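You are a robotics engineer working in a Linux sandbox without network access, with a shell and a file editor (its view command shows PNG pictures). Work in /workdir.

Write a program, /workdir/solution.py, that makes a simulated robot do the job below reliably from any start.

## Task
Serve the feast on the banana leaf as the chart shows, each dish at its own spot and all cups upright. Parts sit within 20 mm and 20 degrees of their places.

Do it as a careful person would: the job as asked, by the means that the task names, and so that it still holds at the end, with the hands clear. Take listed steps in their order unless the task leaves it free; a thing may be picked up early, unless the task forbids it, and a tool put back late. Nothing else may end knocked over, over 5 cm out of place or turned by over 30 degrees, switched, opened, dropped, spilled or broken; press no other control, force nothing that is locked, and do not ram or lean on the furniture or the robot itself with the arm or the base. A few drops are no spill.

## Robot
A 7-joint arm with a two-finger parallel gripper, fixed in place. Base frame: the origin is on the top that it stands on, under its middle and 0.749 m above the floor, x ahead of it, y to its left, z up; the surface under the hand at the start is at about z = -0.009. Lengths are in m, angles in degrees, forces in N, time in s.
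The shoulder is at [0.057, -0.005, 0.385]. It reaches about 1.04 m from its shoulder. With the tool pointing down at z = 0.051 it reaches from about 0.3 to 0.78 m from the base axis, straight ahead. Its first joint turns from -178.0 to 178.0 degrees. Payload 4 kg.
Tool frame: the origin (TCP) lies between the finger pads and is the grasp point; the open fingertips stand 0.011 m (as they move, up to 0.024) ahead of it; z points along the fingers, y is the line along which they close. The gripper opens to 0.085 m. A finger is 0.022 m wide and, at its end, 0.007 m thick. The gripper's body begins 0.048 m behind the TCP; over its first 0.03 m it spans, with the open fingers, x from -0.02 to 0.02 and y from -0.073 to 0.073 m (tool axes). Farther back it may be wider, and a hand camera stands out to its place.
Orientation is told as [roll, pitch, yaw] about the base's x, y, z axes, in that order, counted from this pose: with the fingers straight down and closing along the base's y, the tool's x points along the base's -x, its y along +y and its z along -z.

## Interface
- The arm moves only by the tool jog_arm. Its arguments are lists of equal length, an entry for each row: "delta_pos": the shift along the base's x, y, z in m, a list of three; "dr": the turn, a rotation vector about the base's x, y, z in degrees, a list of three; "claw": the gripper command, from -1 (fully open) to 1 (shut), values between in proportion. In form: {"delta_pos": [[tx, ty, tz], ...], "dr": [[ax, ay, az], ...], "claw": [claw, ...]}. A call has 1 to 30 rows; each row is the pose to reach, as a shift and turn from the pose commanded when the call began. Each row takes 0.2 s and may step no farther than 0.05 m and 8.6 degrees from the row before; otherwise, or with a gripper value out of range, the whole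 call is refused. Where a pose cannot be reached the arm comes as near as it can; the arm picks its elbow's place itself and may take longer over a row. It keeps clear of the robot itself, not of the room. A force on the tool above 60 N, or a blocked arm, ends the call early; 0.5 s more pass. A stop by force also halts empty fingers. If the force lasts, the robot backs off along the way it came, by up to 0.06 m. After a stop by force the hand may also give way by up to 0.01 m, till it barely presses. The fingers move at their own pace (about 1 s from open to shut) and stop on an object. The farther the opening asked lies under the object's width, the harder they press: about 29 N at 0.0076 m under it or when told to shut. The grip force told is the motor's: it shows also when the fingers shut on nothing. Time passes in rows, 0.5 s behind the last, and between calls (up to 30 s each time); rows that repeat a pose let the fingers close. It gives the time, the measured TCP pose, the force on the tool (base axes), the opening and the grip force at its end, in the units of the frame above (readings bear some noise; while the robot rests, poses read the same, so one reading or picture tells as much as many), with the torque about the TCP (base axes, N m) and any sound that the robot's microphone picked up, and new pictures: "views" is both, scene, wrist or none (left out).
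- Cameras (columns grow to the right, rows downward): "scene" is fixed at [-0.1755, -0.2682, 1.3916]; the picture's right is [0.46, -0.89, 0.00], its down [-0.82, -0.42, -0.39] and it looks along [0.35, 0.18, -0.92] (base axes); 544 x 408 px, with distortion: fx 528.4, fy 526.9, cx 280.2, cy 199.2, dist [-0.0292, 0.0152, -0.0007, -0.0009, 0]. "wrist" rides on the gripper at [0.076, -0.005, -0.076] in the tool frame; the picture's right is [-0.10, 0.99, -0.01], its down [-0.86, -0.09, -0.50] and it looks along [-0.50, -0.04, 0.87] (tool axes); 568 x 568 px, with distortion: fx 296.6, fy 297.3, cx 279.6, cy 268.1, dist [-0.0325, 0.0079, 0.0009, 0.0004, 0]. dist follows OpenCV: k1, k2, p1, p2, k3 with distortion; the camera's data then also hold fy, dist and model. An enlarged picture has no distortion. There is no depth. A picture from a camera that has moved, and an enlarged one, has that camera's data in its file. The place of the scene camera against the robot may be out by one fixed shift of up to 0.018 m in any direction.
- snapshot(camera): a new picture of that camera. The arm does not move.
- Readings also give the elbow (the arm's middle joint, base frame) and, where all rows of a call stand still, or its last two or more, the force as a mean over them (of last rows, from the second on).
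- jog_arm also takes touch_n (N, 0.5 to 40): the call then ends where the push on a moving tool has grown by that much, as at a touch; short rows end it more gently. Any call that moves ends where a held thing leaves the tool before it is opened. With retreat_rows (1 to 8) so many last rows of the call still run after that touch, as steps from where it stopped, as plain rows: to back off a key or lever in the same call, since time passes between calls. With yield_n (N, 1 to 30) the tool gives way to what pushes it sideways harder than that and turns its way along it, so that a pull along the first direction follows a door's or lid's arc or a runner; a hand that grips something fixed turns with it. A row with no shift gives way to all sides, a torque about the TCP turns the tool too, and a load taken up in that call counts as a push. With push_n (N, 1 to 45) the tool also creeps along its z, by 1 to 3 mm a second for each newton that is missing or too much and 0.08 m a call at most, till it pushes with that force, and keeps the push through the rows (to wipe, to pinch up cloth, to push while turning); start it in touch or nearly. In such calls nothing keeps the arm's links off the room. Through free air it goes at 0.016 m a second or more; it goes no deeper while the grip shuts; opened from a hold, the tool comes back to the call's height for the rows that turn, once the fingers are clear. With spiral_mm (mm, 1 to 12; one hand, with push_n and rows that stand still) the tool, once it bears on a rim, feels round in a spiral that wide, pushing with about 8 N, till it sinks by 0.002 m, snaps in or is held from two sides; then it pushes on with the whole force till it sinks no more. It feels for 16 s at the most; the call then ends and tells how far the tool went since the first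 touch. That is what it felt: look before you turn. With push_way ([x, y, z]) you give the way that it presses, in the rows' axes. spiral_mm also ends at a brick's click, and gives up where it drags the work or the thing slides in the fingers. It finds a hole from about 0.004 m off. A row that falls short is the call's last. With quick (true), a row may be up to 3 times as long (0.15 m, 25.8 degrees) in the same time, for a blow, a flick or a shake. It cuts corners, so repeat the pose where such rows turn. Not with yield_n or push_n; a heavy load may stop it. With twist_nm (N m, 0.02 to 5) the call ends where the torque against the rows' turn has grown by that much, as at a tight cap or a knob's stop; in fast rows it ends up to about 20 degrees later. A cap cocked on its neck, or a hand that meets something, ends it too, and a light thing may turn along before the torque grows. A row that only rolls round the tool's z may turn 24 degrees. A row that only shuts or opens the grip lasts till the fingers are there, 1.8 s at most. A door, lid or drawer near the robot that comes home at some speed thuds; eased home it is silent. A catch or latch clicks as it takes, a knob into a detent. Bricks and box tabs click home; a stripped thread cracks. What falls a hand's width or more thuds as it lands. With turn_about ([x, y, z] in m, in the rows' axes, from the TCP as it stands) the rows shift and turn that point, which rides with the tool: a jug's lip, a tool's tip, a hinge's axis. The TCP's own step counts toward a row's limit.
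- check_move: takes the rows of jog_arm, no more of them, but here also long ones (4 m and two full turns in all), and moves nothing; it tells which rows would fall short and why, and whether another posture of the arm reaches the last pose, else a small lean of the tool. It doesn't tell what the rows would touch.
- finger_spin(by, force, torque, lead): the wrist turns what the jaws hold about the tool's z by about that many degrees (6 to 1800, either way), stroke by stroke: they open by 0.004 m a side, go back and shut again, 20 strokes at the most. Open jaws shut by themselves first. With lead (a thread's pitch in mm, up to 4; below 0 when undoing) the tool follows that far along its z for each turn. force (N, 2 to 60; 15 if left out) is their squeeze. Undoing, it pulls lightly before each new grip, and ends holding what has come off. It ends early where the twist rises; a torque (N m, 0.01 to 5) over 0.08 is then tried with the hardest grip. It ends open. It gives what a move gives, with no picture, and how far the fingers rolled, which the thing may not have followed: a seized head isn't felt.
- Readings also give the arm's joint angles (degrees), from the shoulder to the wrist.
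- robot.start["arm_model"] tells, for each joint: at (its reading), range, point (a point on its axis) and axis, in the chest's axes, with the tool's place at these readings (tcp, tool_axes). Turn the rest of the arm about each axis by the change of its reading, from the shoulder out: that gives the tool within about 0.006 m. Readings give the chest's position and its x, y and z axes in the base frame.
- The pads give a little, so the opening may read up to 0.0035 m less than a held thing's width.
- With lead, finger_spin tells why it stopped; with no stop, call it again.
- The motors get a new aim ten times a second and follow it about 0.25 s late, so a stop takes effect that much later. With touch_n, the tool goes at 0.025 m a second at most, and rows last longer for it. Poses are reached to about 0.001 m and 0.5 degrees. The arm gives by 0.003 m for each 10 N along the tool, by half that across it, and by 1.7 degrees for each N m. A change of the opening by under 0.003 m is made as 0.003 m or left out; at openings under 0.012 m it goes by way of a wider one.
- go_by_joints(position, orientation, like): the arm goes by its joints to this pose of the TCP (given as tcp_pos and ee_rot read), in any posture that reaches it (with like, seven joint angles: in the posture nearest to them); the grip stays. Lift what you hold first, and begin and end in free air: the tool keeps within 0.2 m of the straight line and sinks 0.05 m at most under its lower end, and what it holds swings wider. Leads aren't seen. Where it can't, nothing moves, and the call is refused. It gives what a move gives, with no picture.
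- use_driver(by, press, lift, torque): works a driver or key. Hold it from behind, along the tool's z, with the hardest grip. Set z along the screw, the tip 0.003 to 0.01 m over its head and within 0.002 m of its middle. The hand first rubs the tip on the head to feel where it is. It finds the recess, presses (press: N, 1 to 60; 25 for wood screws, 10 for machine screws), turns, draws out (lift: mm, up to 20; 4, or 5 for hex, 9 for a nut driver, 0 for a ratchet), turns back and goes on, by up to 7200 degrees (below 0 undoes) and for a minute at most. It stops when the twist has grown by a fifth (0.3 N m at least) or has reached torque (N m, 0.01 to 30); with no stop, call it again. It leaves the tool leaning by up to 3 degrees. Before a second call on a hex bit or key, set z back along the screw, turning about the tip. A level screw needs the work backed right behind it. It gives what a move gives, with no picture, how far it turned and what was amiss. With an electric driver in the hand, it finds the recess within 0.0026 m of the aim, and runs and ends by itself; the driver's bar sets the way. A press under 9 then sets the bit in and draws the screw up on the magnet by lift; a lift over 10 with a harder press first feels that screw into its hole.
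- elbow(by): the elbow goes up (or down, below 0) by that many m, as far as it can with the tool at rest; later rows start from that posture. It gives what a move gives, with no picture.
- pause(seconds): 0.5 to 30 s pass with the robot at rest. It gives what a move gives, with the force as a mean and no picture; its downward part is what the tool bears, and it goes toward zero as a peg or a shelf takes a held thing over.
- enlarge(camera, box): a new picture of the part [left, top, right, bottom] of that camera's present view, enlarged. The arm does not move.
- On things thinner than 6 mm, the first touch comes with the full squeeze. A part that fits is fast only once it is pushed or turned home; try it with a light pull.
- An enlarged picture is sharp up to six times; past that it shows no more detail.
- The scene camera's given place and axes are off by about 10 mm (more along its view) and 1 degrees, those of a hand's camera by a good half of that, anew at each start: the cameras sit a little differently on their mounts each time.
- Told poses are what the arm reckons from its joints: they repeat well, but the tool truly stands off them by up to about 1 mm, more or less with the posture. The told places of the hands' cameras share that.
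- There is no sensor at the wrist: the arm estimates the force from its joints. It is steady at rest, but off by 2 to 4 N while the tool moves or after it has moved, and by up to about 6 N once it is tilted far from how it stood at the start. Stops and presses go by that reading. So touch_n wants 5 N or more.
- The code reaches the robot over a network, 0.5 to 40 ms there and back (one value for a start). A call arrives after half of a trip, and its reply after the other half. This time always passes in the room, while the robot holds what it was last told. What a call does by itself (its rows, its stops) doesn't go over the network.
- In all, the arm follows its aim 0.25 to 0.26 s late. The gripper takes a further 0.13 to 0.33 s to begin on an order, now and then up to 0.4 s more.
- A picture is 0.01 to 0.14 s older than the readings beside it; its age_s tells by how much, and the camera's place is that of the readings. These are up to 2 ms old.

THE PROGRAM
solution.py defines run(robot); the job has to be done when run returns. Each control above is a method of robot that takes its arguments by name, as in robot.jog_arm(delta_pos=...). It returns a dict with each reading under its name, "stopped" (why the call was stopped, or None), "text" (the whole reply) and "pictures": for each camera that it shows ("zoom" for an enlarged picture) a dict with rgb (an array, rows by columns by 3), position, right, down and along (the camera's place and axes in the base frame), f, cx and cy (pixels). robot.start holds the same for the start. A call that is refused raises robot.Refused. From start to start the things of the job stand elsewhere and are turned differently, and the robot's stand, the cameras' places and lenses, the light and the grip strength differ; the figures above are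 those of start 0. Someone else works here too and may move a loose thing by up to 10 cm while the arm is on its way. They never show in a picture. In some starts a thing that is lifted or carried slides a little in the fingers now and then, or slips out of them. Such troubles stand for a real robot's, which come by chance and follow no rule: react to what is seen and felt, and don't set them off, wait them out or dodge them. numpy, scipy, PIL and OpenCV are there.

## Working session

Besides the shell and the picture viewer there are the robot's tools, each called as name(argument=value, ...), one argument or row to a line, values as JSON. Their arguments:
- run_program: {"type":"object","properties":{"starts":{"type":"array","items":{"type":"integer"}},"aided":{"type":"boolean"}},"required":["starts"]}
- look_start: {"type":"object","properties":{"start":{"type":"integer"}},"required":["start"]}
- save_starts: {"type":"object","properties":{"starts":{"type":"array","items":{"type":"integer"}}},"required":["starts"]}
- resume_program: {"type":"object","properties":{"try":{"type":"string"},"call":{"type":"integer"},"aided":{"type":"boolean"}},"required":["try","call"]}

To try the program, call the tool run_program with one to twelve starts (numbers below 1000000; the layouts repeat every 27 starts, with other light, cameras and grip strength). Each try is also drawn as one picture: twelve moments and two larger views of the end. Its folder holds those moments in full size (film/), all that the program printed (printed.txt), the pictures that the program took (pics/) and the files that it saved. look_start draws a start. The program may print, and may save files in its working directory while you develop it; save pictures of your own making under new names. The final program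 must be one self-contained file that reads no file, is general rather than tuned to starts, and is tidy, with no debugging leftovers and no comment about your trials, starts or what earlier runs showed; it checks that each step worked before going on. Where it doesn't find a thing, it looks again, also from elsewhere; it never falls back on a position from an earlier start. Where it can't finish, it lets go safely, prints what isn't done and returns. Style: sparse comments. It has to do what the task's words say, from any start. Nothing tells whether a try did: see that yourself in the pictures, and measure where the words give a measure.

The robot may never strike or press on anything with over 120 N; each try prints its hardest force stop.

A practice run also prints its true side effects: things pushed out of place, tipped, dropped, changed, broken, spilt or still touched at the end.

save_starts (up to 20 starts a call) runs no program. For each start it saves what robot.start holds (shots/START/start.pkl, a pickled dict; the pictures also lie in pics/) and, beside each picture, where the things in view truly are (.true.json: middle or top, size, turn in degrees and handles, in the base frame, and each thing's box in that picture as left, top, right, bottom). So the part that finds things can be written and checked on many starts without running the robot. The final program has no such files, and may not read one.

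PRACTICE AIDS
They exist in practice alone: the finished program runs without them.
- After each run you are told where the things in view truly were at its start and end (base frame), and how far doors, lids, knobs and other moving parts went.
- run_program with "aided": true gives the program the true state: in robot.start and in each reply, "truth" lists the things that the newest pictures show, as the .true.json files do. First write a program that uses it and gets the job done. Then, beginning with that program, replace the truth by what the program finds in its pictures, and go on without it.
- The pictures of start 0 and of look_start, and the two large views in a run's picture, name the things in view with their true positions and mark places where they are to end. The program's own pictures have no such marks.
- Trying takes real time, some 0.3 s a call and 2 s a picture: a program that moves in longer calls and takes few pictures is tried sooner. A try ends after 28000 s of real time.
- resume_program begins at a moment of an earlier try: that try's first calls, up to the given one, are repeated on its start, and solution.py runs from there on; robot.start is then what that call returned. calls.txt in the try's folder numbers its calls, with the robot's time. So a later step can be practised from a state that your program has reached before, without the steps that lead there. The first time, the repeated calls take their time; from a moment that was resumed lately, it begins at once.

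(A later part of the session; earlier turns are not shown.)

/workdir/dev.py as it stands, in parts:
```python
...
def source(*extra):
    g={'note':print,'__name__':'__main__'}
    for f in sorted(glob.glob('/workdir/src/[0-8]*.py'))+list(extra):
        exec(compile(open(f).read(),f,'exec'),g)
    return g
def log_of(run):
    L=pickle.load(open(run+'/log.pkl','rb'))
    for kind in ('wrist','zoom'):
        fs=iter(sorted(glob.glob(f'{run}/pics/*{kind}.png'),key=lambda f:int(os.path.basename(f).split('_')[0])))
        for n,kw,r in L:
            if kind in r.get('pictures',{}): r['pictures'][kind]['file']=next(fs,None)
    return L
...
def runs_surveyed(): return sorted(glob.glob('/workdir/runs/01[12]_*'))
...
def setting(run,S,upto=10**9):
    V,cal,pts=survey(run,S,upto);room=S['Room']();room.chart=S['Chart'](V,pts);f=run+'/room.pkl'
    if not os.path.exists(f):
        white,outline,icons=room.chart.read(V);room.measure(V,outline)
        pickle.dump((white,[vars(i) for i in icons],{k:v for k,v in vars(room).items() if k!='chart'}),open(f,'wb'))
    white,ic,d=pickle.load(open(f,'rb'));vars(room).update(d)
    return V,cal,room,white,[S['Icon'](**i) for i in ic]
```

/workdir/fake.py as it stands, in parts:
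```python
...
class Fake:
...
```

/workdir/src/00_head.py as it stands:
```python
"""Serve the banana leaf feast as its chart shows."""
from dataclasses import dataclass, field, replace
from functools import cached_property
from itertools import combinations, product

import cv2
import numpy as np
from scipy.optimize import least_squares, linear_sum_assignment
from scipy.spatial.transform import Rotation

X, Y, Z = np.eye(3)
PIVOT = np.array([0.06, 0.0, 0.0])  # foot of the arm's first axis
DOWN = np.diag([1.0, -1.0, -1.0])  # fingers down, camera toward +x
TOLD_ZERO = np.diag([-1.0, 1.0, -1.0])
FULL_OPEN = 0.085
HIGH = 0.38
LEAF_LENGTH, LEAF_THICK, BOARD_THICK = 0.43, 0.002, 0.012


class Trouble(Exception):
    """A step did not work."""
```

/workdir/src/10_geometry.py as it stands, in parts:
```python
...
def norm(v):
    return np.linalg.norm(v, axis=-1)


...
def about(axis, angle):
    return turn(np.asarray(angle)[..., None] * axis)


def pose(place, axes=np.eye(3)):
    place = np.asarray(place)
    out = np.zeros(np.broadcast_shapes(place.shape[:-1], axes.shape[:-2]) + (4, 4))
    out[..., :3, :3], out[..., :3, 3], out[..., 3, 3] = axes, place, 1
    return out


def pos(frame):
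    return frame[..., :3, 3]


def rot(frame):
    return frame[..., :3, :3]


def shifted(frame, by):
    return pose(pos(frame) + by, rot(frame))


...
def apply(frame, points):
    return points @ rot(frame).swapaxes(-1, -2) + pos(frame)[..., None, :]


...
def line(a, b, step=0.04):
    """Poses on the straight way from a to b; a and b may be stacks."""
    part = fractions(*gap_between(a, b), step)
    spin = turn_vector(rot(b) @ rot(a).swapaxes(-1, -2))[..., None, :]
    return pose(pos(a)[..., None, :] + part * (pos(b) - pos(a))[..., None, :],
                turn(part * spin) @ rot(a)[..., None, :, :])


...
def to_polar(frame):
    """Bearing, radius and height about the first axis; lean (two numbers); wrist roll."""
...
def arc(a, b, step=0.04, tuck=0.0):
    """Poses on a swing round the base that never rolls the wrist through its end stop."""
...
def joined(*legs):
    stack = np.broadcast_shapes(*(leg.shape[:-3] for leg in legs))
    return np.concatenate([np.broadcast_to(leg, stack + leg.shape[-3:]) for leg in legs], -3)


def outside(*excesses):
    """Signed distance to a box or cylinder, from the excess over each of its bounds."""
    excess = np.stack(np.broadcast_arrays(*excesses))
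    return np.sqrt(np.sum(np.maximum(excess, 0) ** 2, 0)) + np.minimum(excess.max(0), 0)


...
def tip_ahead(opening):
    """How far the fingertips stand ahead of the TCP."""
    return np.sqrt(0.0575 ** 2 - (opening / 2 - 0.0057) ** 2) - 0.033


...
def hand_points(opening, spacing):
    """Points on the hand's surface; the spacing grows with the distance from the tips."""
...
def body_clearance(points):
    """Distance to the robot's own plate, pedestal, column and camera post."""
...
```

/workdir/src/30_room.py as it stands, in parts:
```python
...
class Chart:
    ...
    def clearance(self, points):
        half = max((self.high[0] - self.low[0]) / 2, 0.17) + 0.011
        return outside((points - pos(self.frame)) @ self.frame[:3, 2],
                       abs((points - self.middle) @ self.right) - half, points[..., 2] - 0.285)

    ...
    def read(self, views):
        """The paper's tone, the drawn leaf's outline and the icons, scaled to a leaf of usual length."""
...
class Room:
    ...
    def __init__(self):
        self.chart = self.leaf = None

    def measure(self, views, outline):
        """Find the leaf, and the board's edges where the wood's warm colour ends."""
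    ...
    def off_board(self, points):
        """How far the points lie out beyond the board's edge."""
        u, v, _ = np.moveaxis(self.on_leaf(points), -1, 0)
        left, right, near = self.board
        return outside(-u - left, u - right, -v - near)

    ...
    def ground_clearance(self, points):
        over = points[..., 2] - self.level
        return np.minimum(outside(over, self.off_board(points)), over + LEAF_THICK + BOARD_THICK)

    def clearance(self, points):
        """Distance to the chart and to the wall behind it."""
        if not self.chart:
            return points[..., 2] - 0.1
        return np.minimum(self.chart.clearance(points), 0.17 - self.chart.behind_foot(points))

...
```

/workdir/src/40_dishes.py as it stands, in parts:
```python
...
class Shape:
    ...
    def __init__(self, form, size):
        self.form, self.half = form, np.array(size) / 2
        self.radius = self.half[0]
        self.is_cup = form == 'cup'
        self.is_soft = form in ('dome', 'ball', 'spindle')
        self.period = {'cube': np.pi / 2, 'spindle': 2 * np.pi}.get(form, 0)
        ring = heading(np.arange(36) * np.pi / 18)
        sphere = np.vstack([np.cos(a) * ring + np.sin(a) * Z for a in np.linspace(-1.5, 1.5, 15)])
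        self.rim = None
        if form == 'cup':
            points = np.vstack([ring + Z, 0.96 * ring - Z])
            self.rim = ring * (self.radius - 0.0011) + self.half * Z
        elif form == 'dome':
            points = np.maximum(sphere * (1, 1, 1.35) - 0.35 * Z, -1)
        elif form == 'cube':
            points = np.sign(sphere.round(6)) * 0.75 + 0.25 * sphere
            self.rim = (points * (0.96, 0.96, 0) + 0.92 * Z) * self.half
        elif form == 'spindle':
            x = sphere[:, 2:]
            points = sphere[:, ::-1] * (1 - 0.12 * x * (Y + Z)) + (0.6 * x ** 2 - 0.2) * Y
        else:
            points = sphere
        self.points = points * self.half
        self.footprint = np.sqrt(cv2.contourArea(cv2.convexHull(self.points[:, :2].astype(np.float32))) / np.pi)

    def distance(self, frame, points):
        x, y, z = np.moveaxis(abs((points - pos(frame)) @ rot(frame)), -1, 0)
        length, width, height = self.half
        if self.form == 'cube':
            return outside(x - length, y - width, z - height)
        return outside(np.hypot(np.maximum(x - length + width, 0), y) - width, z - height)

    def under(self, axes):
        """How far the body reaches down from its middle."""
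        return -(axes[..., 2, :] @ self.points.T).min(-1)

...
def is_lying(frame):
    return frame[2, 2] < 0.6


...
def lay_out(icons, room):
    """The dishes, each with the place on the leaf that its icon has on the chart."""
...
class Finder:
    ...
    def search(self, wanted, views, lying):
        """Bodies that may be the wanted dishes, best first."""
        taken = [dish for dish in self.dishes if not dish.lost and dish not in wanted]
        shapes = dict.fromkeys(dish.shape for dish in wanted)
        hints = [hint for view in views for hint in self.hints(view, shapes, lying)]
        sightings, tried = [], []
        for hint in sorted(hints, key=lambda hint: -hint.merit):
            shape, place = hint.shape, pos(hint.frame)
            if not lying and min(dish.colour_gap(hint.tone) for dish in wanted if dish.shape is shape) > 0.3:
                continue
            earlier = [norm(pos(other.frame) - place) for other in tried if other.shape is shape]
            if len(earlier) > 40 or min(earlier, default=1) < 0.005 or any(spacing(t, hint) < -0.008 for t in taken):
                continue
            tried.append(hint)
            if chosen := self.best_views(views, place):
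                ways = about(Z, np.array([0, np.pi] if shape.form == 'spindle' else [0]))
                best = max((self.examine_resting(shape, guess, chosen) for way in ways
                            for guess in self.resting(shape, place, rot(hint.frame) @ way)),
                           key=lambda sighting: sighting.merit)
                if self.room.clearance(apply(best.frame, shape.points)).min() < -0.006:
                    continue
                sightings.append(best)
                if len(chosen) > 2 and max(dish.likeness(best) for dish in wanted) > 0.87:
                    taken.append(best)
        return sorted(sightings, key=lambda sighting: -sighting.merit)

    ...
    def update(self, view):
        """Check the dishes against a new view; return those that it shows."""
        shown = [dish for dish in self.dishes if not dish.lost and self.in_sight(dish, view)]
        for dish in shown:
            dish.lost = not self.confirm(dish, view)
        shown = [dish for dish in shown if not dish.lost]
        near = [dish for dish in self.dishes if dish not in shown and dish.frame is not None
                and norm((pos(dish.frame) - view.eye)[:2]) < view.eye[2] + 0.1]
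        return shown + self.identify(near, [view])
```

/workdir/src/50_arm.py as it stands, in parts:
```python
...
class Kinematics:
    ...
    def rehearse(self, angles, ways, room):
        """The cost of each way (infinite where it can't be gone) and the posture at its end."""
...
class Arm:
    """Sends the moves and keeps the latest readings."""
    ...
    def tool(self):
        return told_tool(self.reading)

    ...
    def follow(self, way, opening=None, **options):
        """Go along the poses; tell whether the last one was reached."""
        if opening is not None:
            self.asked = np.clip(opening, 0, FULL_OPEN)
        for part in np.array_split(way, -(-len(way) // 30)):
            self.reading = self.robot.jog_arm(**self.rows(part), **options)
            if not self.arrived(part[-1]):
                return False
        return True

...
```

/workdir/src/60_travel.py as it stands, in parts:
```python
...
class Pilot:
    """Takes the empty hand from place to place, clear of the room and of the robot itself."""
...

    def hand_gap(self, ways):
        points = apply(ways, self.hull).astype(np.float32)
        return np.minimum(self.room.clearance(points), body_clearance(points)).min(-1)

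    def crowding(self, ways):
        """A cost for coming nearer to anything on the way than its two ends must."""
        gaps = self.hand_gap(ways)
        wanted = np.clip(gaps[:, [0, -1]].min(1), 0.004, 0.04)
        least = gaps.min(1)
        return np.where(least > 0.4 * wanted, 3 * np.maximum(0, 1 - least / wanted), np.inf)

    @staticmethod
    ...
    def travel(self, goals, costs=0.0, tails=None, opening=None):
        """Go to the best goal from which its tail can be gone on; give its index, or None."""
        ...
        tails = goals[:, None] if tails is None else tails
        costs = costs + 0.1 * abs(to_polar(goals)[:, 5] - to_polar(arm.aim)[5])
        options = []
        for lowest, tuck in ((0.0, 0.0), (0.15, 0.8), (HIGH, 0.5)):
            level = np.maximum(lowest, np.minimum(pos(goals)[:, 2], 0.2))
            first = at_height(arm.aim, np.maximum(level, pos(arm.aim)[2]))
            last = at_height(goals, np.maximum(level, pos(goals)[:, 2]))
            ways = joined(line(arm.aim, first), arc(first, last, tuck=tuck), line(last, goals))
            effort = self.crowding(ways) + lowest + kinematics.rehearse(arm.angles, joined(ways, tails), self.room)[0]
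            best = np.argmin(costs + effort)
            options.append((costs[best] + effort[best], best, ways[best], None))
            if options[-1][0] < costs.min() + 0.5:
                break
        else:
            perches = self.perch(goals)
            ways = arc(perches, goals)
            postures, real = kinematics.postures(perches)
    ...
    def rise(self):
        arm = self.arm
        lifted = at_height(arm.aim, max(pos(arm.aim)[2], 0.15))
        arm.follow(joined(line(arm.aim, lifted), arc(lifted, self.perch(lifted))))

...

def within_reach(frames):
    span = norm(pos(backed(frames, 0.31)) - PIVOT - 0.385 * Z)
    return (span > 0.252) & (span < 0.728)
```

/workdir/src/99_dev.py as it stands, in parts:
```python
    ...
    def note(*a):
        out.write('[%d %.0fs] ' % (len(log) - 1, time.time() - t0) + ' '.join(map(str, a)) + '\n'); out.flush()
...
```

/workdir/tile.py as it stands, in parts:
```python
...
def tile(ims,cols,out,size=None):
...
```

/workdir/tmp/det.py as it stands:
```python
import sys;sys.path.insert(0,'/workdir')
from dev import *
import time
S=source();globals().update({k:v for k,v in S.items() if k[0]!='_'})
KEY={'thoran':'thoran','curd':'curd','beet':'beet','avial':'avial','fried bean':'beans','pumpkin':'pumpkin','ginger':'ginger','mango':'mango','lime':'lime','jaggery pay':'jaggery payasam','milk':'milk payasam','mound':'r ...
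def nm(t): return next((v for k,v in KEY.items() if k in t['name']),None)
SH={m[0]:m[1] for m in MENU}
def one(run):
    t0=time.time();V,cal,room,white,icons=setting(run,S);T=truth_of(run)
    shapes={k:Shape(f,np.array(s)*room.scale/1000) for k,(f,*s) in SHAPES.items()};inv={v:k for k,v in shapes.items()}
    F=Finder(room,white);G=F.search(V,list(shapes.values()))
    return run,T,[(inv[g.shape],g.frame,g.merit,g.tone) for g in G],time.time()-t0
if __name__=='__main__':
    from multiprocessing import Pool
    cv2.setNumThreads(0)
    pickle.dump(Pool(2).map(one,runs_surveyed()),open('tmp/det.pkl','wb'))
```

View /workdir/tmp/t.png

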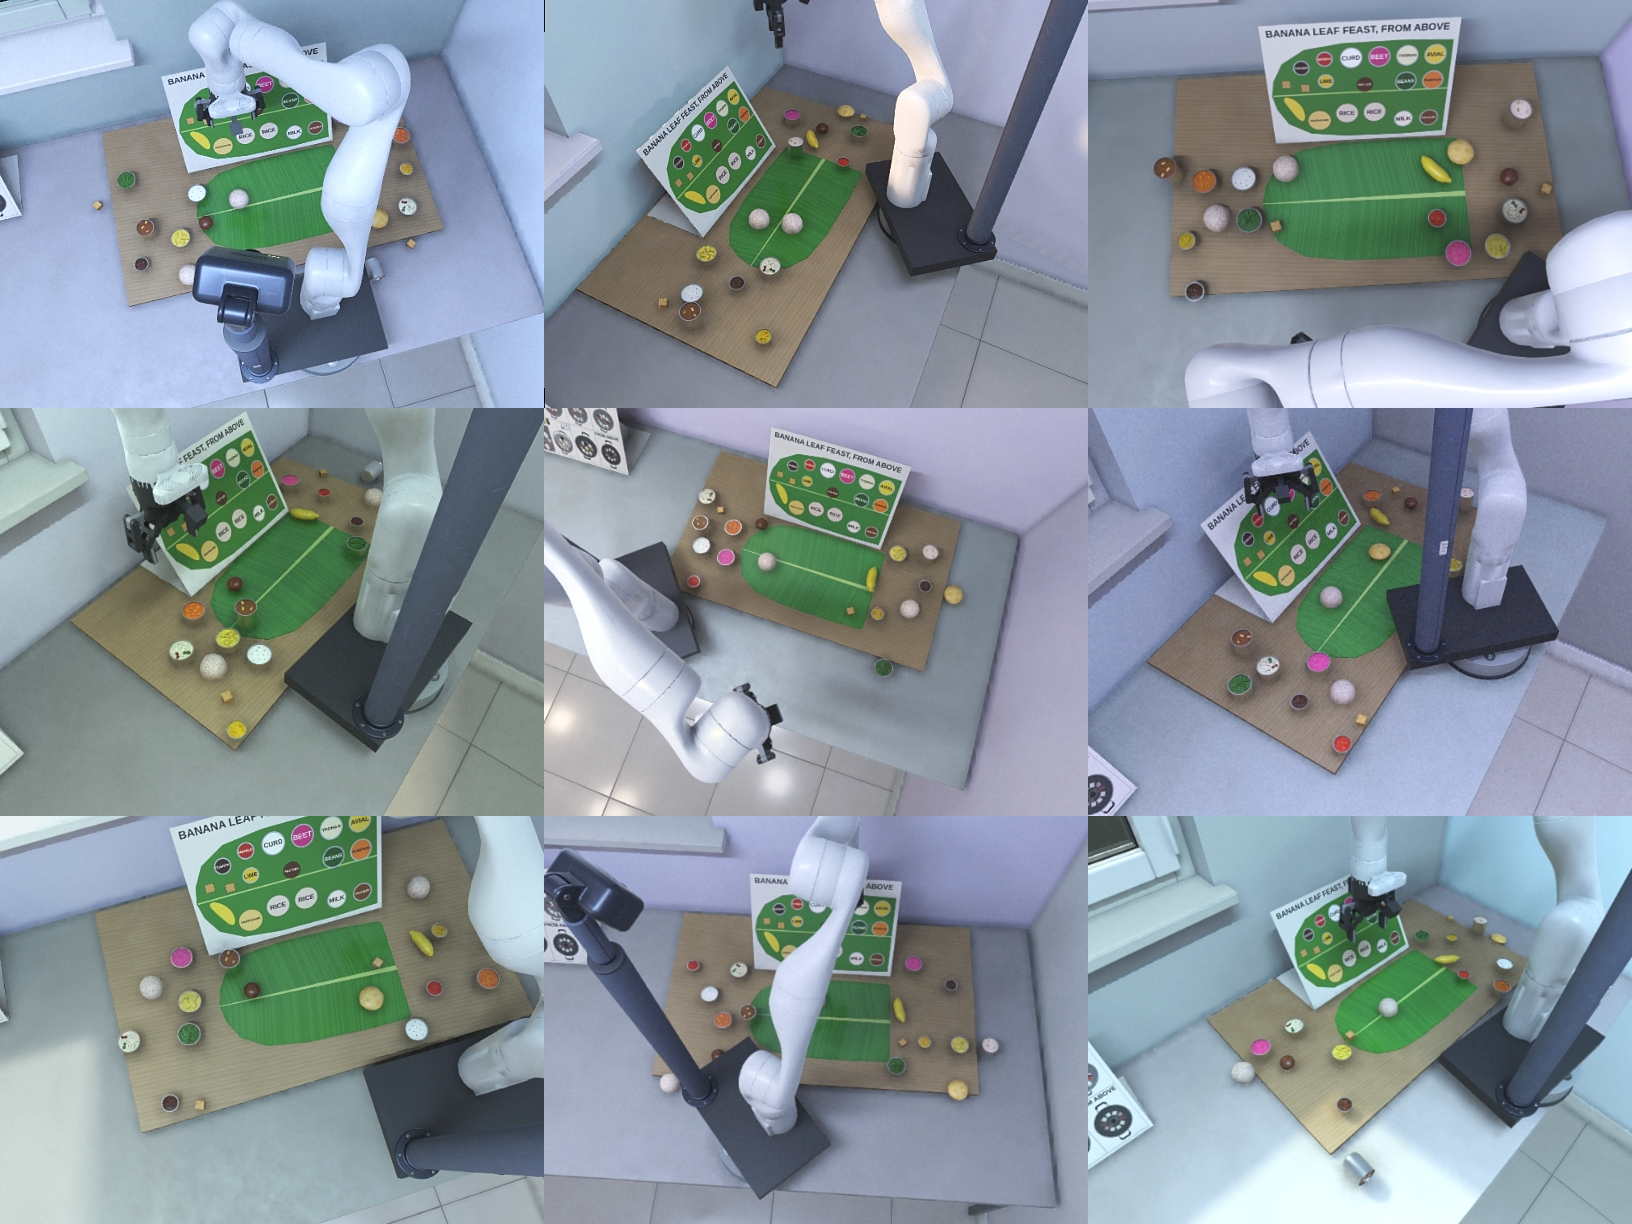

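```bash
cd /workdir && python3 - <<'E'
import re
def sub(f,a,b,n=1):
    s=open(f).read(); assert s.count(a)>=1,(f,a); open(f,'w').write(s.replace(a,b) if n==0 else s.replace(a,b,n))
sub('src/10_geometry.py','''    excess = np.stack(np.broadcast_arrays(*excesses))
    return np.sqrt(np.sum(np.maximum(excess, 0) ** 2, 0)) + np.minimum(excess.max(0), 0)
''','''    return (np.sqrt(sum(np.maximum(excess, 0) ** 2 for excess in excesses))
            + np.minimum(reduce(np.maximum, excesses), 0))
''')
sub('src/00_head.py','import cached_property','import cached_property, reduce')
sub('src/00_head.py','HIGH = 0.38\n','HIGH = 0.38\nTALLEST = 0.06  # no dish stands higher over the leaf\n')
sub('src/30_room.py','outside(over, self.off_board(points))','outside(over, self.off_board(points) - 0.003)')
sub('src/30_room.py','''        self.chart = self.leaf = None
''','''        self.chart = self.leaf = None
        self.level = 0.02
''')
sub('src/50_arm.py','''        for part in np.array_split(way, -(-len(way) // 30)):
''','''        way = joined(*(line(a, b, 0.048) for a, b in zip([self.aim, *way], way)))
        for part in np.array_split(way, -(-len(way) // 30)):
''')
sub('src/60_travel.py','''    def hand_gap(self, ways):
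        points = apply(ways, self.hull).astype(np.float32)
        return np.minimum(self.room.clearance(points), body_clearance(points)).min(-1)

    def crowding(self, ways):
        """A cost for coming nearer to anything on the way than its two ends must."""
        gaps = self.hand_gap(ways)
        wanted = np.clip(gaps[:, [0, -1]].min(1), 0.004, 0.04)
        least = gaps.min(1)
        return np.where(least > 0.4 * wanted, 3 * np.maximum(0, 1 - least / wanted), np.inf)
''','''    def fixed_gap(self, points):
        return np.minimum(self.room.clearance(points), body_clearance(points))

    def hand_gap(self, ways):
        points = apply(ways, self.hull)
        return np.minimum(self.fixed_gap(points), points[..., 2] - self.room.level - TALLEST).min(-1)
''')
sub('src/60_travel.py','self.crowding(ways)','crowding(self.hand_gap(ways), 0.04)',0)
sub('src/60_travel.py','''def within_reach(frames):''','''def tightness(gap, wanted, least):
    return np.where(gap > least, 3 * np.maximum(0, 1 - gap / wanted), np.inf)


def crowding(gaps, ample):
    """A cost for coming nearer to anything on a way than its two ends must."""
    wanted = np.clip(gaps[..., [0, -1]].min(-1), 0.004, ample)
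    return tightness(gaps.min(-1), wanted, 0.4 * wanted)


def within_reach(frames):''')
sub('src/40_dishes.py','if not dish.lost and dish not in wanted]','if not dish.lost]')
E
python3 - <<'E'
import sys;sys.path.insert(0,'/workdir')
from dev import *
S=source()
for o in (0.03,0.06,0.085):
    print([len(S['hand_points'](o,s)) for s in (0.004,0.005,0.008,0.015)])
L=log_of('/workdir/runs/012_start222')
print(L[0][2]['arm_model']['range']); print(L[3][2]['text']); print(L[3][2].keys())
E
grep -rh "stopped\|short" /workdir/runs/00[2-9]*/printed.txt | cut -c1-260 | sort | uniq | head -20
```

```text
[1926, 1266, 571, 168]
[1977, 1258, 571, 168]
[1937, 1302, 559, 172]
[[-175.0, 175.0], [-126.0, 126.0], [-175.0, 175.0], [2.0, 145.0], [-175.0, 175.0], [-117.0, 117.0], [-175.0, 175.0]]
t: 9.4
tcp_pos: [0.3144, -0.2826, 0.4599]
ee_rot: [0.1, 12.0, 132.0]
ft_force: [0.5, 1.0, -1.2]
ft_torque: [-0.23, -0.01, -0.06]
gripper_width: 0.085
gripper_force: 0.0
joint angles: [-27.4, 0.0, 20.9, 97.8, 0.1, 70.2, 0.2]
elbow: [0.06, -0.006, 0.8062]
chest position: [0.0001, -0.0001, 0.3848]
chest axes: [[1.0, 0.0, 0.0], [0.0, 1.0, 0.0], [0.0, 0.0, 1.0]]
dict_keys(['stopped', 'text', 't', 'tcp_pos', 'ee_rot', 'ft_force', 'ft_torque', 'gripper_width', 'gripper_force', 'joint angles', 'elbow', 'chest position', 'chest axes', 'truth', 'pictures'])
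STOP stopped in row 10: the force on the tool changed by as much as was asked; the commanded pose now lies on the row's line, as far along as the tool got | t: 111.2 [-0.0008 -0.0003 -0.0064]
STOP stopped in row 10: the force on the tool changed by as much as was asked; the commanded pose now lies on the row's line, as far along as the tool got | t: 133.1 [ 0.0006 -0.0005 -0.0067]
STOP stopped in row 8: the force on the tool changed by as much as was asked; the commanded pose now lies on the row's line, as far along as the tool got | t: 151.8 [-0.0003  0.0005 -0.0059]
STOP stopped in row 8: the force on the tool changed by as much as was asked; the commanded pose now lies on the row's line, as far along as the tool got | t: 49.5 [ 0.0004 -0.0007 -0.0062]
STOP stopped in row 8: the force on the tool changed by as much as was asked; the commanded pose now lies on the row's line, as far along as the tool got | t: 88.5 [ 0.0009  0.001  -0.0068]
STOP stopped in row 9: the force on the tool changed by as much as was asked; the commanded pose now lies on the row's line, as far along as the tool got | t: 26.9 [-0.0002  0.0002 -0.0061]
STOP stopped in row 9: the force on the tool changed by as much as was asked; the commanded pose now lies on the row's line, as far along as the tool got | t: 68.5 [-0.0008 -0.0003 -0.0059]
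chest axes: [[1.0, 0.0, 0.0], [0.0, 1.0, 0.0], [0.0, 0.0, 1.0]] ['stopped', 'text', 't', 'tcp_pos', 'ee_rot', 'ft_force', 'ft_torque', 'gripper_width', 'gripper_force', 'joint angles', 'elbow', 'out of reach, approached as far as the arm can', "joints allow a 
dict_keys(['stopped', 'text', 't', 'tcp_pos', 'ee_rot', 'ft_force', 'ft_torque', 'gripper_width', 'gripper_force', 'joint angles', 'elbow', "joints allow a turn about the tool's z of", 'chest position', 'chest axes', 'truth', 'pictures'])
out of reach, approached as far as the arm can: row 8 (row 8: joint 4 at its end (1 is at the shoulder); short by 0.032 m and 0.0 degrees)
taken ['stopped', 'text', 'taken', 'truth', 'pictures']
{'stopped': None, 'text': 'every row is in reach', 'every row is in reach': '', 'truth': [{'name': 'thoran cup', 'centre': [0.521, -0.171, 0.017], 'size': [0.048, 0.048, 0.028], 'yaw': 115.0, 'tilt': 0, 'foot_top_z': [0.003, 0.031]}, {'name': 'curd relish cup'
{'stopped': None, 'text': 'would fall short: row 2, 3 (row 2: joint 7 at its end (1 is at the shoulder); short by 0.183 m and 0.0 degrees; no clear posture reaches the last pose from here)', 'would fall short': 'row 2, 3 (row 2: joint 7 at its end (1 is at the
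```

```bash
cd /workdir && grep -rh -B8 -A8 "out of reach, approached as far as the arm can: row" runs/00[2-9]*/printed.txt | cut -c1-300 | head -50; grep -rh "ask\|grip\|claw" runs/006*/printed.txt runs/007*/printed.txt | cut -c1-200 | head -30
```

```text
tcp_pos: [0.1602, 0.7079, 0.2492]
ee_rot: [0.0, 0.2, -100.3]
ft_force: [-0.3, -0.7, 1.7]
ft_torque: [0.12, 0.11, 0.0]
gripper_width: 0.085
gripper_force: 0.1
joint angles: [82.1, 75.0, 11.9, 2.7, -11.8, 102.2, -1.8]
elbow: [0.121, 0.4021, 0.4931]
out of reach, approached as far as the arm can: row 8 (row 8: joint 4 at its end (1 is at the shoulder); short by 0.032 m and 0.0 degrees)
joints allow a turn about the tool's z of: [170.0, -170.0]
chest position: [-0.0, -0.0001, 0.3849]
chest axes: [[1.0, 0.0, 0.0], [0.0, 1.0, 0.0], [0.0, 0.0, 1.0]] ['stopped', 'text', 't', 'tcp_pos', 'ee_rot', 'ft_force', 'ft_torque', 'gripper_width', 'gripper_force', 'joint angles', 'elbow', 'out of reach, approached as far as the arm can', "joints allow a turn about the tool's z of", 'chest posi
taken ['stopped', 'text', 'taken', 'truth', 'pictures']
{'stopped': None, 'text': 'every row is in reach', 'every row is in reach': '', 'truth': [{'name': 'thoran cup', 'centre': [0.521, -0.171, 0.017], 'size': [0.048, 0.048, 0.028], 'yaw': 115.0, 'tilt': 0, 'foot_top_z': [0.003, 0.031]}, {'name': 'curd relish cup', 'centre': [0.303, 0.339, 0.019], 'size
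gripper_width: 0.0851
gripper_force: 0.0
ask 0.0550 19.5 [ 0.2  0.4 -0.1] F [-0.5, -0.3, 1.8] w 0.0552 0.0 [-48, 56, 8, 95, -14, 30, 12] {}
ask 0.0510 20.4 [ 0.2  0.4 -0.1] F [-0.5, -0.2, 1.8] w 0.0512 0.0 [-48, 56, 8, 95, -14, 30, 12] {}
ask 0.0470 21.3 [0.2 0.4 0.1] F [-0.6, -0.1, 2.2] w 0.0504 17.7 [-48, 56, 9, 95, -14, 30, 12] {}
ask 0.0430 22.1 [0.2 0.4 0.1] F [-0.6, 0.0, 2.4] w 0.0504 18.3 [-48, 56, 9, 95, -14, 30, 12] {}
STOP stopped in row 9: the force on the tool changed by as much as was asked; the commanded pose now lies on the row's line, as far along as the tool got | t: 26.9 [-0.0002  0.0002 -0.0061]
gripper_width: 0.0504
gripper_force: 17.8
ask 0.0410 41.8 [0.1 0.4 0.2] F [0.2, -0.5, 1.6] w 0.0412 0.0 [61, 50, -8, 124, 49, 8, -48] {}
ask 0.0370 43.0 [0.1 0.4 0.1] F [0.2, -0.4, 1.6] w 0.0372 0.1 [61, 50, -8, 124, 49, 8, -48] {}
ask 0.0330 44.2 [0.1 0.4 0.3] F [0.2, -0.6, 2.0] w 0.0364 18.1 [61, 50, -8, 124, 49, 8, -48] {}
ask 0.0290 44.9 [0.1 0.4 0.3] F [0.2, -0.5, 1.9] w 0.0364 18.8 [61, 50, -8, 124, 49, 8, -48] {}
STOP stopped in row 8: the force on the tool changed by as much as was asked; the commanded pose now lies on the row's line, as far along as the tool got | t: 49.5 [ 0.0004 -0.0007 -0.0062]
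ask 0.0510 60.6 [ 0.4 -0.1 -0.2] F [-0.8, -1.4, 3.0] w 0.0512 0.1 [31, 64, -23, 76, 30, 46, -20] {}
ask 0.0470 61.8 [ 0.4 -0.1 -0.2] F [-0.8, -1.4, 3.0] w 0.0473 0.0 [31, 64, -23, 76, 30, 46, -20] {}
ask 0.0430 63.0 [ 0.4 -0.1 -0.1] F [-0.9, -1.4, 3.1] w 0.0456 18.0 [31, 64, -23, 76, 30, 46, -20] {}
ask 0.0390 63.8 [ 0.4 -0.1 -0.1] F [-0.8, -1.3, 3.5] w 0.0456 18.2 [31, 64, -23, 76, 30, 46, -20] {}
STOP stopped in row 9: the force on the tool changed by as much as was asked; the commanded pose now lies on the row's line, as far along as the tool got | t: 68.5 [-0.0008 -0.0003 -0.0059]
ask 0.0600 79.7 [-0.3 -0.3  0.1] F [-1.3, -1.6, 1.4] w 0.0596 0.0 [24, 51, 13, 133, 75, -11, 14] {}
ask 0.0560 80.9 [-0.2 -0.3  0.1] F [-1.0, -1.5, 1.4] w 0.056 0.5 [24, 51, 13, 133, 75, -11, 14] {}
ask 0.0520 82.2 [-0.2 -0.3  0.4] F [-1.6, -1.7, 1.7] w 0.0543 5.5 [24, 51, 13, 133, 75, -11, 14] {}
ask 0.0480 83.6 [-0.3 -0.3  0.8] F [-0.7, -1.6, 3.4] w 0.0532 12.7 [24, 51, 13, 133, 76, -10, 14] {}
STOP stopped in row 8: the force on the tool changed by as much as was asked; the commanded pose now lies on the row's line, as far along as the tool got | t: 88.5 [ 0.0009  0.001  -0.0068]
ask 0.0620 102.8 [ 0.3  0.9 -0.4] F [-1.1, -2.6, 2.6] w 0.0619 0.0 [-72, 59, -2, 90, 3, 32, -2] {}
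ask 0.0580 104.0 [ 0.3  0.9 -0.4] F [-1.1, -2.5, 2.7] w 0.058 0.1 [-72, 59, -2, 90, 3, 32, -2] {}
ask 0.0540 105.2 [ 0.3  0.8 -0.2] F [-1.1, -2.6, 2.7] w 0.0552 1.6 [-72, 59, -2, 90, 3, 32, -2] {}
ask 0.0500 106.4 [0.3 0.8 0.3] F [-1.3, -2.2, 4.0] w 0.0532 9.9 [-72, 59, -2, 90, 3, 32, -2] {}
STOP stopped in row 10: the force on the tool changed by as much as was asked; the commanded pose now lies on the row's line, as far along as the tool got | t: 111.2 [-0.0008 -0.0003 -0.0064]
ask 0.0440 125.5 [-0.5  0.4 -0.2] F [0.5, -1.7, 2.6] w 0.044 0.2 [-6, 56, -26, 114, 60, 25, 35] {}
```

```bash
cd /workdir && cat > src/65_plan.py <<'E'
# ---------------------------------------------------------------- planning a dish's way

TILTS = np.radians((0, 15, -15, 30, -30, 45, -45, -55, -65, 70, 90, -90, 110, -110, 125, -125))
PICK_PLAY, PLACE_PLAY = 0.012, 0.007


def hold_on(shape, tilts):
    """The tool's poses against a carrier: a frame that looks down through the middle of the dish."""
    waist = shape.half[2] * (0.65 if shape.form == 'dome' else 1)
    slope = np.clip(abs(tilts), 1e-6, 1)
    depth = waist - 0.0035
    inset = np.clip((depth - 0.005 * np.cos(slope)) / np.sin(slope), 0.004, 0.011)
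    bite = np.minimum((depth - inset * np.sin(slope)) / np.cos(slope), 0.01)
    contact = np.c_[np.sign(tilts) * (0.011 - inset), 0 * bite, tip_ahead(shape.width) - bite]
    return pose((shape.half[2] - waist) * Z, about(Y, -tilts)) @ pose(-contact)


def dish_gap(frames, points, bodies):
    """How near the points that ride with each frame come to the bodies."""
    placed = apply(frames.astype(np.float32), points.astype(np.float32))
    gaps = np.ones(placed.shape[:-1], np.float32)
    low = placed[..., 2] < max((pos(frame)[2] + shape.half[2] for shape, frame in bodies), default=0) + 0.02
    near = placed[low]
    for shape, frame in bodies if len(near) else ():
        if norm(pos(frame) - np.clip(pos(frame), near.min(0), near.max(0))) < shape.radius + 0.03:
            gaps[low] = np.minimum(gaps[low], shape.distance(frame.astype(np.float32), near))
    return gaps.min(-1)


class Station:
    """The grips by which the hand can come to a dish in a given pose, and leave with it."""

    def __init__(self, pilot, shape, frame, play):
        self.shape, self.frame = shape, frame
        self.opening = min(shape.width + play * (1 + is_lying(frame)), FULL_OPEN)
        self.hand = hand_points(self.opening, 0.005)
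        self.hull = hand_points(self.opening, 0.012)
        self.load = shape.points[::1 if shape.is_cup else 5] @ DOWN
        step = np.pi if is_lying(frame) else min(shape.period, np.pi) or np.pi / 12
        self.spin, self.tilt = np.array(list(product(np.arange(0, 6.28, step), TILTS))).T
        self.carrier = frame @ pose(0 * Z, about(Z, self.spin) @ DOWN)
        self.hold = hold_on(shape, self.tilt)
        self.tool = self.carrier @ self.hold
        slope = np.arccos(np.clip(-self.tool[:, 2, 2], -1, 1))
        self.cost = np.where(slope < (1.15 if shape.is_cup else 0.9), 0.5 * slope + 1.2 * slope ** 2, np.inf)
        self.up = np.tile(Z, (len(slope), 1))
        self.rise = pilot.room.level + TALLEST + 0.02 - apply(self.tool, self.hull)[..., 2].min(1)
        self.mind_room(pilot)
        self.mind_arm(pilot)

    @property
    def usable(self):
        return np.flatnonzero(np.isfinite(self.cost))

    def hover(self, k):
        return shifted(self.tool[k], self.up[k] * self.rise[k, None])

    def lane(self, k):
        """Poses of the tool and of the carrier on the way up."""
        lift = np.array([0, 0.12, 0.28, 0.5, 0.75, 1])[:, None] * (self.up[k] * self.rise[k, None])[:, None]
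        return shifted(self.tool[k, None], lift), shifted(self.carrier[k, None], lift)

    def mind_room(self, pilot):
        """Choose how steeply each grip leaves: from under the robot's plate it has to back out."""
        k = self.usable
        lean = self.tool[k, :3, 2] / self.tool[k, 2:3, 2] - Z
        slants, costs = np.array([0, 1, 2]), []
        for slant in slants:
            self.up[k] = Z + slant * lean
            tools, carriers = self.lane(k)
            gap = np.minimum(pilot.fixed_gap(apply(tools, self.hull)).min((1, 2)),
                             body_clearance(apply(carriers[:, 1:], self.load)).min((1, 2)))
            costs.append(tightness(gap, 0.016, 0.003) + 0.2 * slant)
        self.up[k] = Z + slants[np.argmin(costs, 0), None] * lean
        ground = pilot.room.ground_clearance(apply(self.tool[k], self.hand)) + 0.05 * np.minimum(self.hand[:, 2], 0)
        self.cost[k] += np.min(costs, 0) + tightness(ground.min(1), 0.0025, 0.001)

    def mind_arm(self, pilot):
        self.cost[~within_reach(self.tool)] = np.inf
        k = self.usable
        if len(k):
            postures, real = pilot.arm.kinematics.postures(self.hover(k))
            effort = np.full(real.shape, np.inf)
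            ways = self.lane(k)[0][np.nonzero(real)[0]][:, [5, 3, 0]]
            effort[real] = pilot.arm.kinematics.rehearse(postures[real], ways, pilot.room)[0]
            self.cost[k] += effort.min(1)

    def gaps(self, bodies, k):
        """How near the hand comes to the bodies with these grips, or the dish on a slanting way."""
        gaps = dish_gap(self.tool[k], self.hand, bodies)
        slanting = norm(self.up[k, :2]) > 0.01
        if slanting.any():
            tools, carriers = self.lane(k[slanting])
            load = dish_gap(carriers, self.load, bodies)
            gaps[slanting] = np.minimum(dish_gap(tools, self.hand, bodies),
                                        load + np.maximum(0, 0.006 - load[:, :1])).min(1)
        return gaps

    def costs(self, bodies):
        costs, k = self.cost.copy(), self.usable
        gaps = self.gaps(bodies, k)
        costs[k] += tightness(gaps, 0.006, 0.001) + 0.1 * tightness(gaps, 0.02, 0)
        return costs


@dataclass
class Route:
    """One way to take a dish from one station to another: a grip at each, and the way between."""
    source: Station
    take: int
    target: Station
    give: int
    way: np.ndarray


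def pairings(source, target, bodies):
    """Pairs of grips that hold the dish alike, with their costs: good ones first, but varied."""
    costs = source.costs(bodies)[:, None] + target.costs(bodies)
    costs += 0.08 * abs(to_polar(source.carrier)[:, 5:] - to_polar(target.carrier)[:, 5])
    costs[source.tilt[:, None] != target.tilt] = np.inf
    if source.shape.form == 'spindle':
        costs[source.spin[:, None] != target.spin] = np.inf
    rank, pairs = costs.copy(), []
    while len(pairs) < 60 and np.isfinite(rank).any():
        i, j = np.unravel_index(rank.argmin(), rank.shape)
        pairs.append((i, j, costs[i, j]))
        rank[i] += 0.15
        rank[:, j] += 0.15
        rank[i, j] = np.inf
    return pairs


def carry(pilot, source, i, target, j, bodies):
    """The best way for the loaded hand from over one station to over the other, and its cost."""
    best = np.inf, None
    for height in (0.02, 0.05, 0.075, 0.13):
        if best[0] < 5 * height:
            break
        first, last = (shifted(end.carrier[k], end.up[k] * (pilot.room.level + height - pos(end.frame)[2]
                                                            + end.shape.under(rot(end.frame))))
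                       for end, k in ((source, i), (target, j)))
        direct = joined(first[None], arc(first, last, 0.022))
        bows = np.array([0, 0.15, -0.15, 0.35, -0.35])
        swell = bows[:, None] * np.sin(np.linspace(0, np.pi, len(direct)))
        carriers = shifted(direct, swell[..., None] * np.cross(Z, pos(last) - pos(first)))
        tools = carriers @ source.hold[i]
        points = np.concatenate([apply(tools, source.hull), apply(carriers, source.load)], -2)
        loose = np.minimum(dish_gap(tools, source.hull, bodies), dish_gap(carriers, source.load, bodies))
        costs = (5 * height + 0.4 * abs(bows) + crowding(pilot.fixed_gap(points).min(-1), 0.025)
                 + tightness(np.minimum(loose, points[..., 2].min(-1) - pilot.room.level).min(1), 0.016, 0.008)
                 + np.where(within_reach(tools).all(1), 0, np.inf))
        best = min(best, (costs.min(), tools[costs.argmin()]), key=lambda option: option[0])
    return best


def set_out(pilot, source, target, bodies):
    """Plan the whole way of a dish and bring the hand over it; give the route, or None."""
    pairs = pairings(source, target, bodies)
    for batch in (pairs[:8], pairs[8:28], pairs[28:]):
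        routes, costs, tails = [], [], []
        for i, j, cost in batch:
            effort, way = carry(pilot, source, i, target, j, bodies)
            if np.isfinite(effort):
                routes.append(Route(source, i, target, j, way))
                costs.append(cost + effort)
                tails.append(joined(line(source.hover(i), source.tool[i]), line(source.tool[i], way[0]), way,
                                    line(way[-1], target.tool[j]), line(target.tool[j], target.hover(j))))
        if routes:
            steps = np.arange(max(map(len, tails)))
            chosen = pilot.travel(source.hover([route.take for route in routes]), np.array(costs),
                                  np.array([tail.take(steps, 0, mode='clip') for tail in tails]), source.opening)
            if chosen is not None:
                note('route', round(costs[chosen], 2), 'best', round(pairs[0][2], 2), 'tilt', round(np.degrees(source.tilt[routes[chosen].take])), 'z', pos(routes[chosen].way)[:, 2].max().round(3), 'gaps', source.gaps(bodies, np.array([routes[chosen].take])), target.gaps(bodies, np.array([routes[chosen].give])))  # DEV
                return routes[chosen]
    return None


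E
python3 - <<'E'
def sub(f,a,b,n=1):
    s=open(f).read(); assert s.count(a)>=1,(f,a); open(f,'w').write(s.replace(a,b) if n==0 else s.replace(a,b,n))
open('/workdir/ed.py','w').write('''def sub(f,a,b,n=1):
    f='/workdir/src/'+f if '/' not in f else f
    s=open(f).read(); assert s.count(a)>=1,(f,a); assert n==0 or s.count(a)==1,('many',a); open(f,'w').write(s.replace(a,b))
''')
sub('/workdir/src/40_dishes.py','        self.radius = self.half[0]\n','        self.radius, self.width = self.half[0], 2 * self.half[1]\n')
E
cat > tmp/p.py <<'E'
from det import *
from fake import Fake
R={r[-3:]:r for r in runs_surveyed()}
def world(run):
    V,cal,room,white,icons=setting(run,S);D=lay_out(icons,room)
    for d,f in zip(D,pickle.load(open(run+'/dishes.pkl','rb'))): d.frame=f;d.lost=False
    st=log_of(run)[0][2];st['pictures']['wrist']['rgb']=cv2.imread(st['pictures']['wrist']['file'])
    fk=Fake(S,st);arm=Arm(fk);return fk,arm,Pilot(arm,room),room,D,white
if __name__=='__main__':
  for key in sys.argv[1:]:
    fk,arm,pilot,room,D,white=world(R[key])
    for d in D:
        t0=time.time();g=Station(pilot,d.shape,d.goal,PLACE_PLAY);t1=time.time()
        c=g.costs([(o.shape,o.goal) for o in D if o is not d]);t2=time.time()
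        s=Station(pilot,d.shape,d.frame,PICK_PLAY);cs=s.costs([(o.shape,o.frame) for o in D if o is not d])
        f=lambda st,c:' '.join('%d:%.1f'%(round(np.degrees(t)),c[st.tilt==t].min()) for t in TILTS if c[st.tilt==t].min()<min(c.min()+1.5,99))
        print('%-8s %.1f %.1f | goal %.1f [%s] | pick [%s]'%(d.name[:8],t1-t0,t2-t1,g.cost.min(),f(g,c),f(s,cs)))
E
cd tmp && OMP_NUM_THREADS=1 python3 p.py 230 229
```

```text
chart misfit 0.38718529407927343
thoran   0.2 0.1 | goal 0.0 [0:0.2 15:0.5 -15:0.5] | pick [0:0.0 15:0.3 -15:0.3 30:0.8 -30:0.6 -45:1.3]
curd     0.2 0.1 | goal 0.0 [0:0.2 15:0.4 -15:0.4 30:0.9 -30:0.9] | pick [0:0.0 15:0.2 -15:0.2 30:0.6 -30:0.7 -45:1.3]
beet     0.2 0.1 | goal 0.0 [0:0.2 15:0.5 -15:0.5 30:1.0 -30:1.3] | pick [0:0.0 15:0.2 -15:0.2 30:0.6 -30:0.6 -45:1.2]
avial    0.2 0.1 | goal 0.0 [0:0.2 15:0.5 -15:0.5 30:1.0 -30:1.2] | pick [15:1.0 -15:0.9 30:0.6 -30:0.6 45:1.1 -45:1.2 -55:1.6]
beans    0.2 0.1 | goal 0.0 [0:0.1 15:0.4 -15:0.4 30:1.3 -30:1.5] | pick [0:0.0 15:0.2 -15:0.2 30:0.8 -30:0.8]
pumpkin  0.2 0.1 | goal 0.0 [0:0.1 15:0.3 -15:0.3 30:0.8 -30:1.1 -45:1.5] | pick [0:0.0 15:0.2 -15:0.2 30:0.6 -30:0.6]
ginger   0.2 0.1 | goal 0.0 [0:0.1 15:0.3 -15:0.3 30:0.7 -30:0.7 -45:1.6] | pick [0:0.7 15:0.2 -15:0.2 30:0.6 -30:0.6 -45:1.4]
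mango    0.2 0.1 | goal 0.0 [0:0.1 15:0.4 -15:0.4 30:1.1 -30:1.1] | pick [15:1.4 -15:1.4 30:1.5 -30:1.4 45:2.5 -45:2.3]
lime     0.2 0.2 | goal 0.0 [0:0.1 15:0.3 -15:0.3 30:0.9 -30:0.7] | pick [0:0.0 15:0.2 -15:0.2 30:0.7 -30:0.8]
jaggery  0.2 0.1 | goal 0.2 [15:0.2 -15:0.2 30:0.6 -30:0.6 45:1.1 -45:1.3] | pick [0:0.0 15:0.2 -15:0.2 30:0.6 -30:0.6 45:1.3 -45:1.3]
milk pay 0.2 0.1 | goal 0.3 [15:0.8 -15:0.8 30:0.7 -30:0.7 -45:1.6] | pick [0:0.0 15:0.2 -15:0.2 30:0.6 -30:0.6 45:1.3 -45:1.4]
rice     0.1 0.2 | goal 0.8 [-15:2.7 30:4.0 -30:4.1 -45:3.6] | pick [0:0.0 15:0.2 -15:0.2 30:0.6 -30:0.6 -45:1.1]
rice     0.1 0.0 | goal 0.2 [15:2.7 -15:2.7 30:3.0 -30:2.2] | pick [0:0.4 15:0.2 -15:0.2 30:0.7 -30:0.6 45:1.4 -45:1.3]
pappadam 0.1 0.1 | goal 0.2 [15:0.4 30:0.7] | pick [0:0.0 15:0.2 -15:0.2 30:0.6 -30:0.6 -45:1.1]
fritter  0.2 0.1 | goal 0.0 [0:0.0 15:0.2 -15:0.2 30:0.8 -30:0.8] | pick [0:0.0 15:0.2 -15:0.2 30:0.6 -30:0.6]
chunk    0.0 0.0 | goal 0.0 [0:0.2 15:0.4 -15:0.4 30:0.8 -30:0.7] | pick [15:2.1 -15:2.1 30:2.3 -30:2.3 45:2.4]
chunk    0.0 0.0 | goal 0.0 [0:0.1 15:0.4 -15:0.4 30:0.7 -30:0.8] | pick [0:0.5 15:0.7 -15:0.7 30:1.3 -30:1.2]
banana   0.0 0.0 | goal 0.0 [0:0.0 15:0.2 -15:0.2 30:0.6 -30:0.7 -45:1.5] | pick [0:0.0 15:0.2 -15:0.2 30:0.9 -30:0.9]
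chart misfit 0.463972649410936
thoran   0.2 0.1 | goal 0.0 [0:1.3 15:1.5 -15:1.5] | pick [0:0.0 15:0.2 -15:0.2 30:0.6 -30:0.6 -45:1.4]
curd     0.2 0.1 | goal 0.0 [0:1.2 15:1.1 -15:1.1 30:1.6 -30:1.6 -45:2.3] | pick [0:0.6 15:0.3 -15:0.3 30:1.5 -45:1.7]
beet     0.2 0.1 | goal 0.0 [0:1.1 15:1.5 -15:1.5 30:1.8 -30:1.6] | pick [0:0.7 15:0.2 -15:0.2 30:0.6 -30:0.6 -45:1.3]
avial    0.2 0.1 | goal 0.0 [0:1.1 15:1.4 -15:1.4 30:0.8 -30:0.8] | pick [0:0.0 15:1.1 -15:1.1 30:1.2 -30:1.2 -45:1.4]
beans    0.2 0.1 | goal 0.0 [0:0.1 15:0.3 -15:0.3 30:1.4 -30:0.8] | pick [0:0.0 15:0.2 -15:0.2 30:0.6 -30:0.6 -45:1.1]
pumpkin  0.2 0.1 | goal 0.0 [0:0.1 15:0.3 -15:0.3 30:0.8 -30:0.8] | pick [0:0.0 15:0.2 -15:0.2 30:0.7 -30:0.6 -45:1.4]
ginger   0.2 0.1 | goal 0.0 [0:0.1 15:0.3 -15:0.3 30:0.8 -30:0.8] | pick [15:0.2 -15:0.2 30:0.7 -30:0.6 -45:1.3]
mango    0.2 0.1 | goal 0.0 [0:0.7 15:0.4 -15:0.4 30:0.9 -30:0.8] | pick [30:1.9 -30:1.4 -45:2.2]
lime     0.2 0.2 | goal 0.0 [0:0.1 15:0.3 -15:0.3 30:0.9 -30:0.7 -45:1.3] | pick [0:0.0 15:0.2 -15:0.2 30:0.6 -30:0.6 -45:1.1]
jaggery  0.2 0.2 | goal 0.0 [0:0.0 15:0.2 -15:0.2 30:0.6 -30:0.6 45:1.2 -45:1.2] | pick [0:0.0 15:0.2 -15:0.2 30:0.6 -30:0.6 -45:1.3]
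milk pay 0.2 0.2 | goal 0.0 [0:0.0 15:0.2 -15:0.2 30:0.7 -30:0.6 -45:1.2] | pick [15:0.5 -15:0.2 30:0.6 -30:0.6 45:1.3 -45:1.1]
rice     0.2 0.1 | goal 0.0 [0:0.0 15:0.3 -15:0.2 30:0.8 -30:0.7] | pick [0:0.0 15:0.2 -15:0.2 30:0.6 -30:0.6 -45:1.2]
rice     0.2 0.1 | goal 0.0 [0:0.0 15:0.2 -15:0.2 30:0.7 -30:0.6] | pick [0:0.0 15:0.2 -15:0.2 30:0.6 -30:0.6 -45:1.1]
pappadam 0.2 0.1 | goal 0.0 [0:0.0 15:0.3 -15:0.3 30:0.8 -30:0.7] | pick [45:0.8 -45:0.6 -55:1.0]
fritter  0.2 0.2 | goal 0.0 [0:0.0 15:0.2 -15:0.2 30:0.8 -30:0.7] | pick [0:0.0 15:0.2 -15:0.2 30:1.3 -30:0.6]
chunk    0.0 0.0 | goal 0.0 [0:0.2 15:0.4 -15:0.4 -30:0.8] | pick [0:1.2 15:1.3 -15:1.3]
chunk    0.0 0.0 | goal 0.0 [0:0.2 15:0.4 -15:0.4 30:0.7 -30:0.7] | pick [0:0.0 15:0.2 -15:0.2 30:0.6 -30:0.6 45:1.1 -45:1.1]
banana   0.0 0.0 | goal 0.0 [0:0.0 15:0.2 -15:0.2 30:0.7 -30:0.7 -45:1.3] | pick [0:0.0 15:0.2 -15:0.2 30:0.6 -30:0.6 -45:1.1]
```

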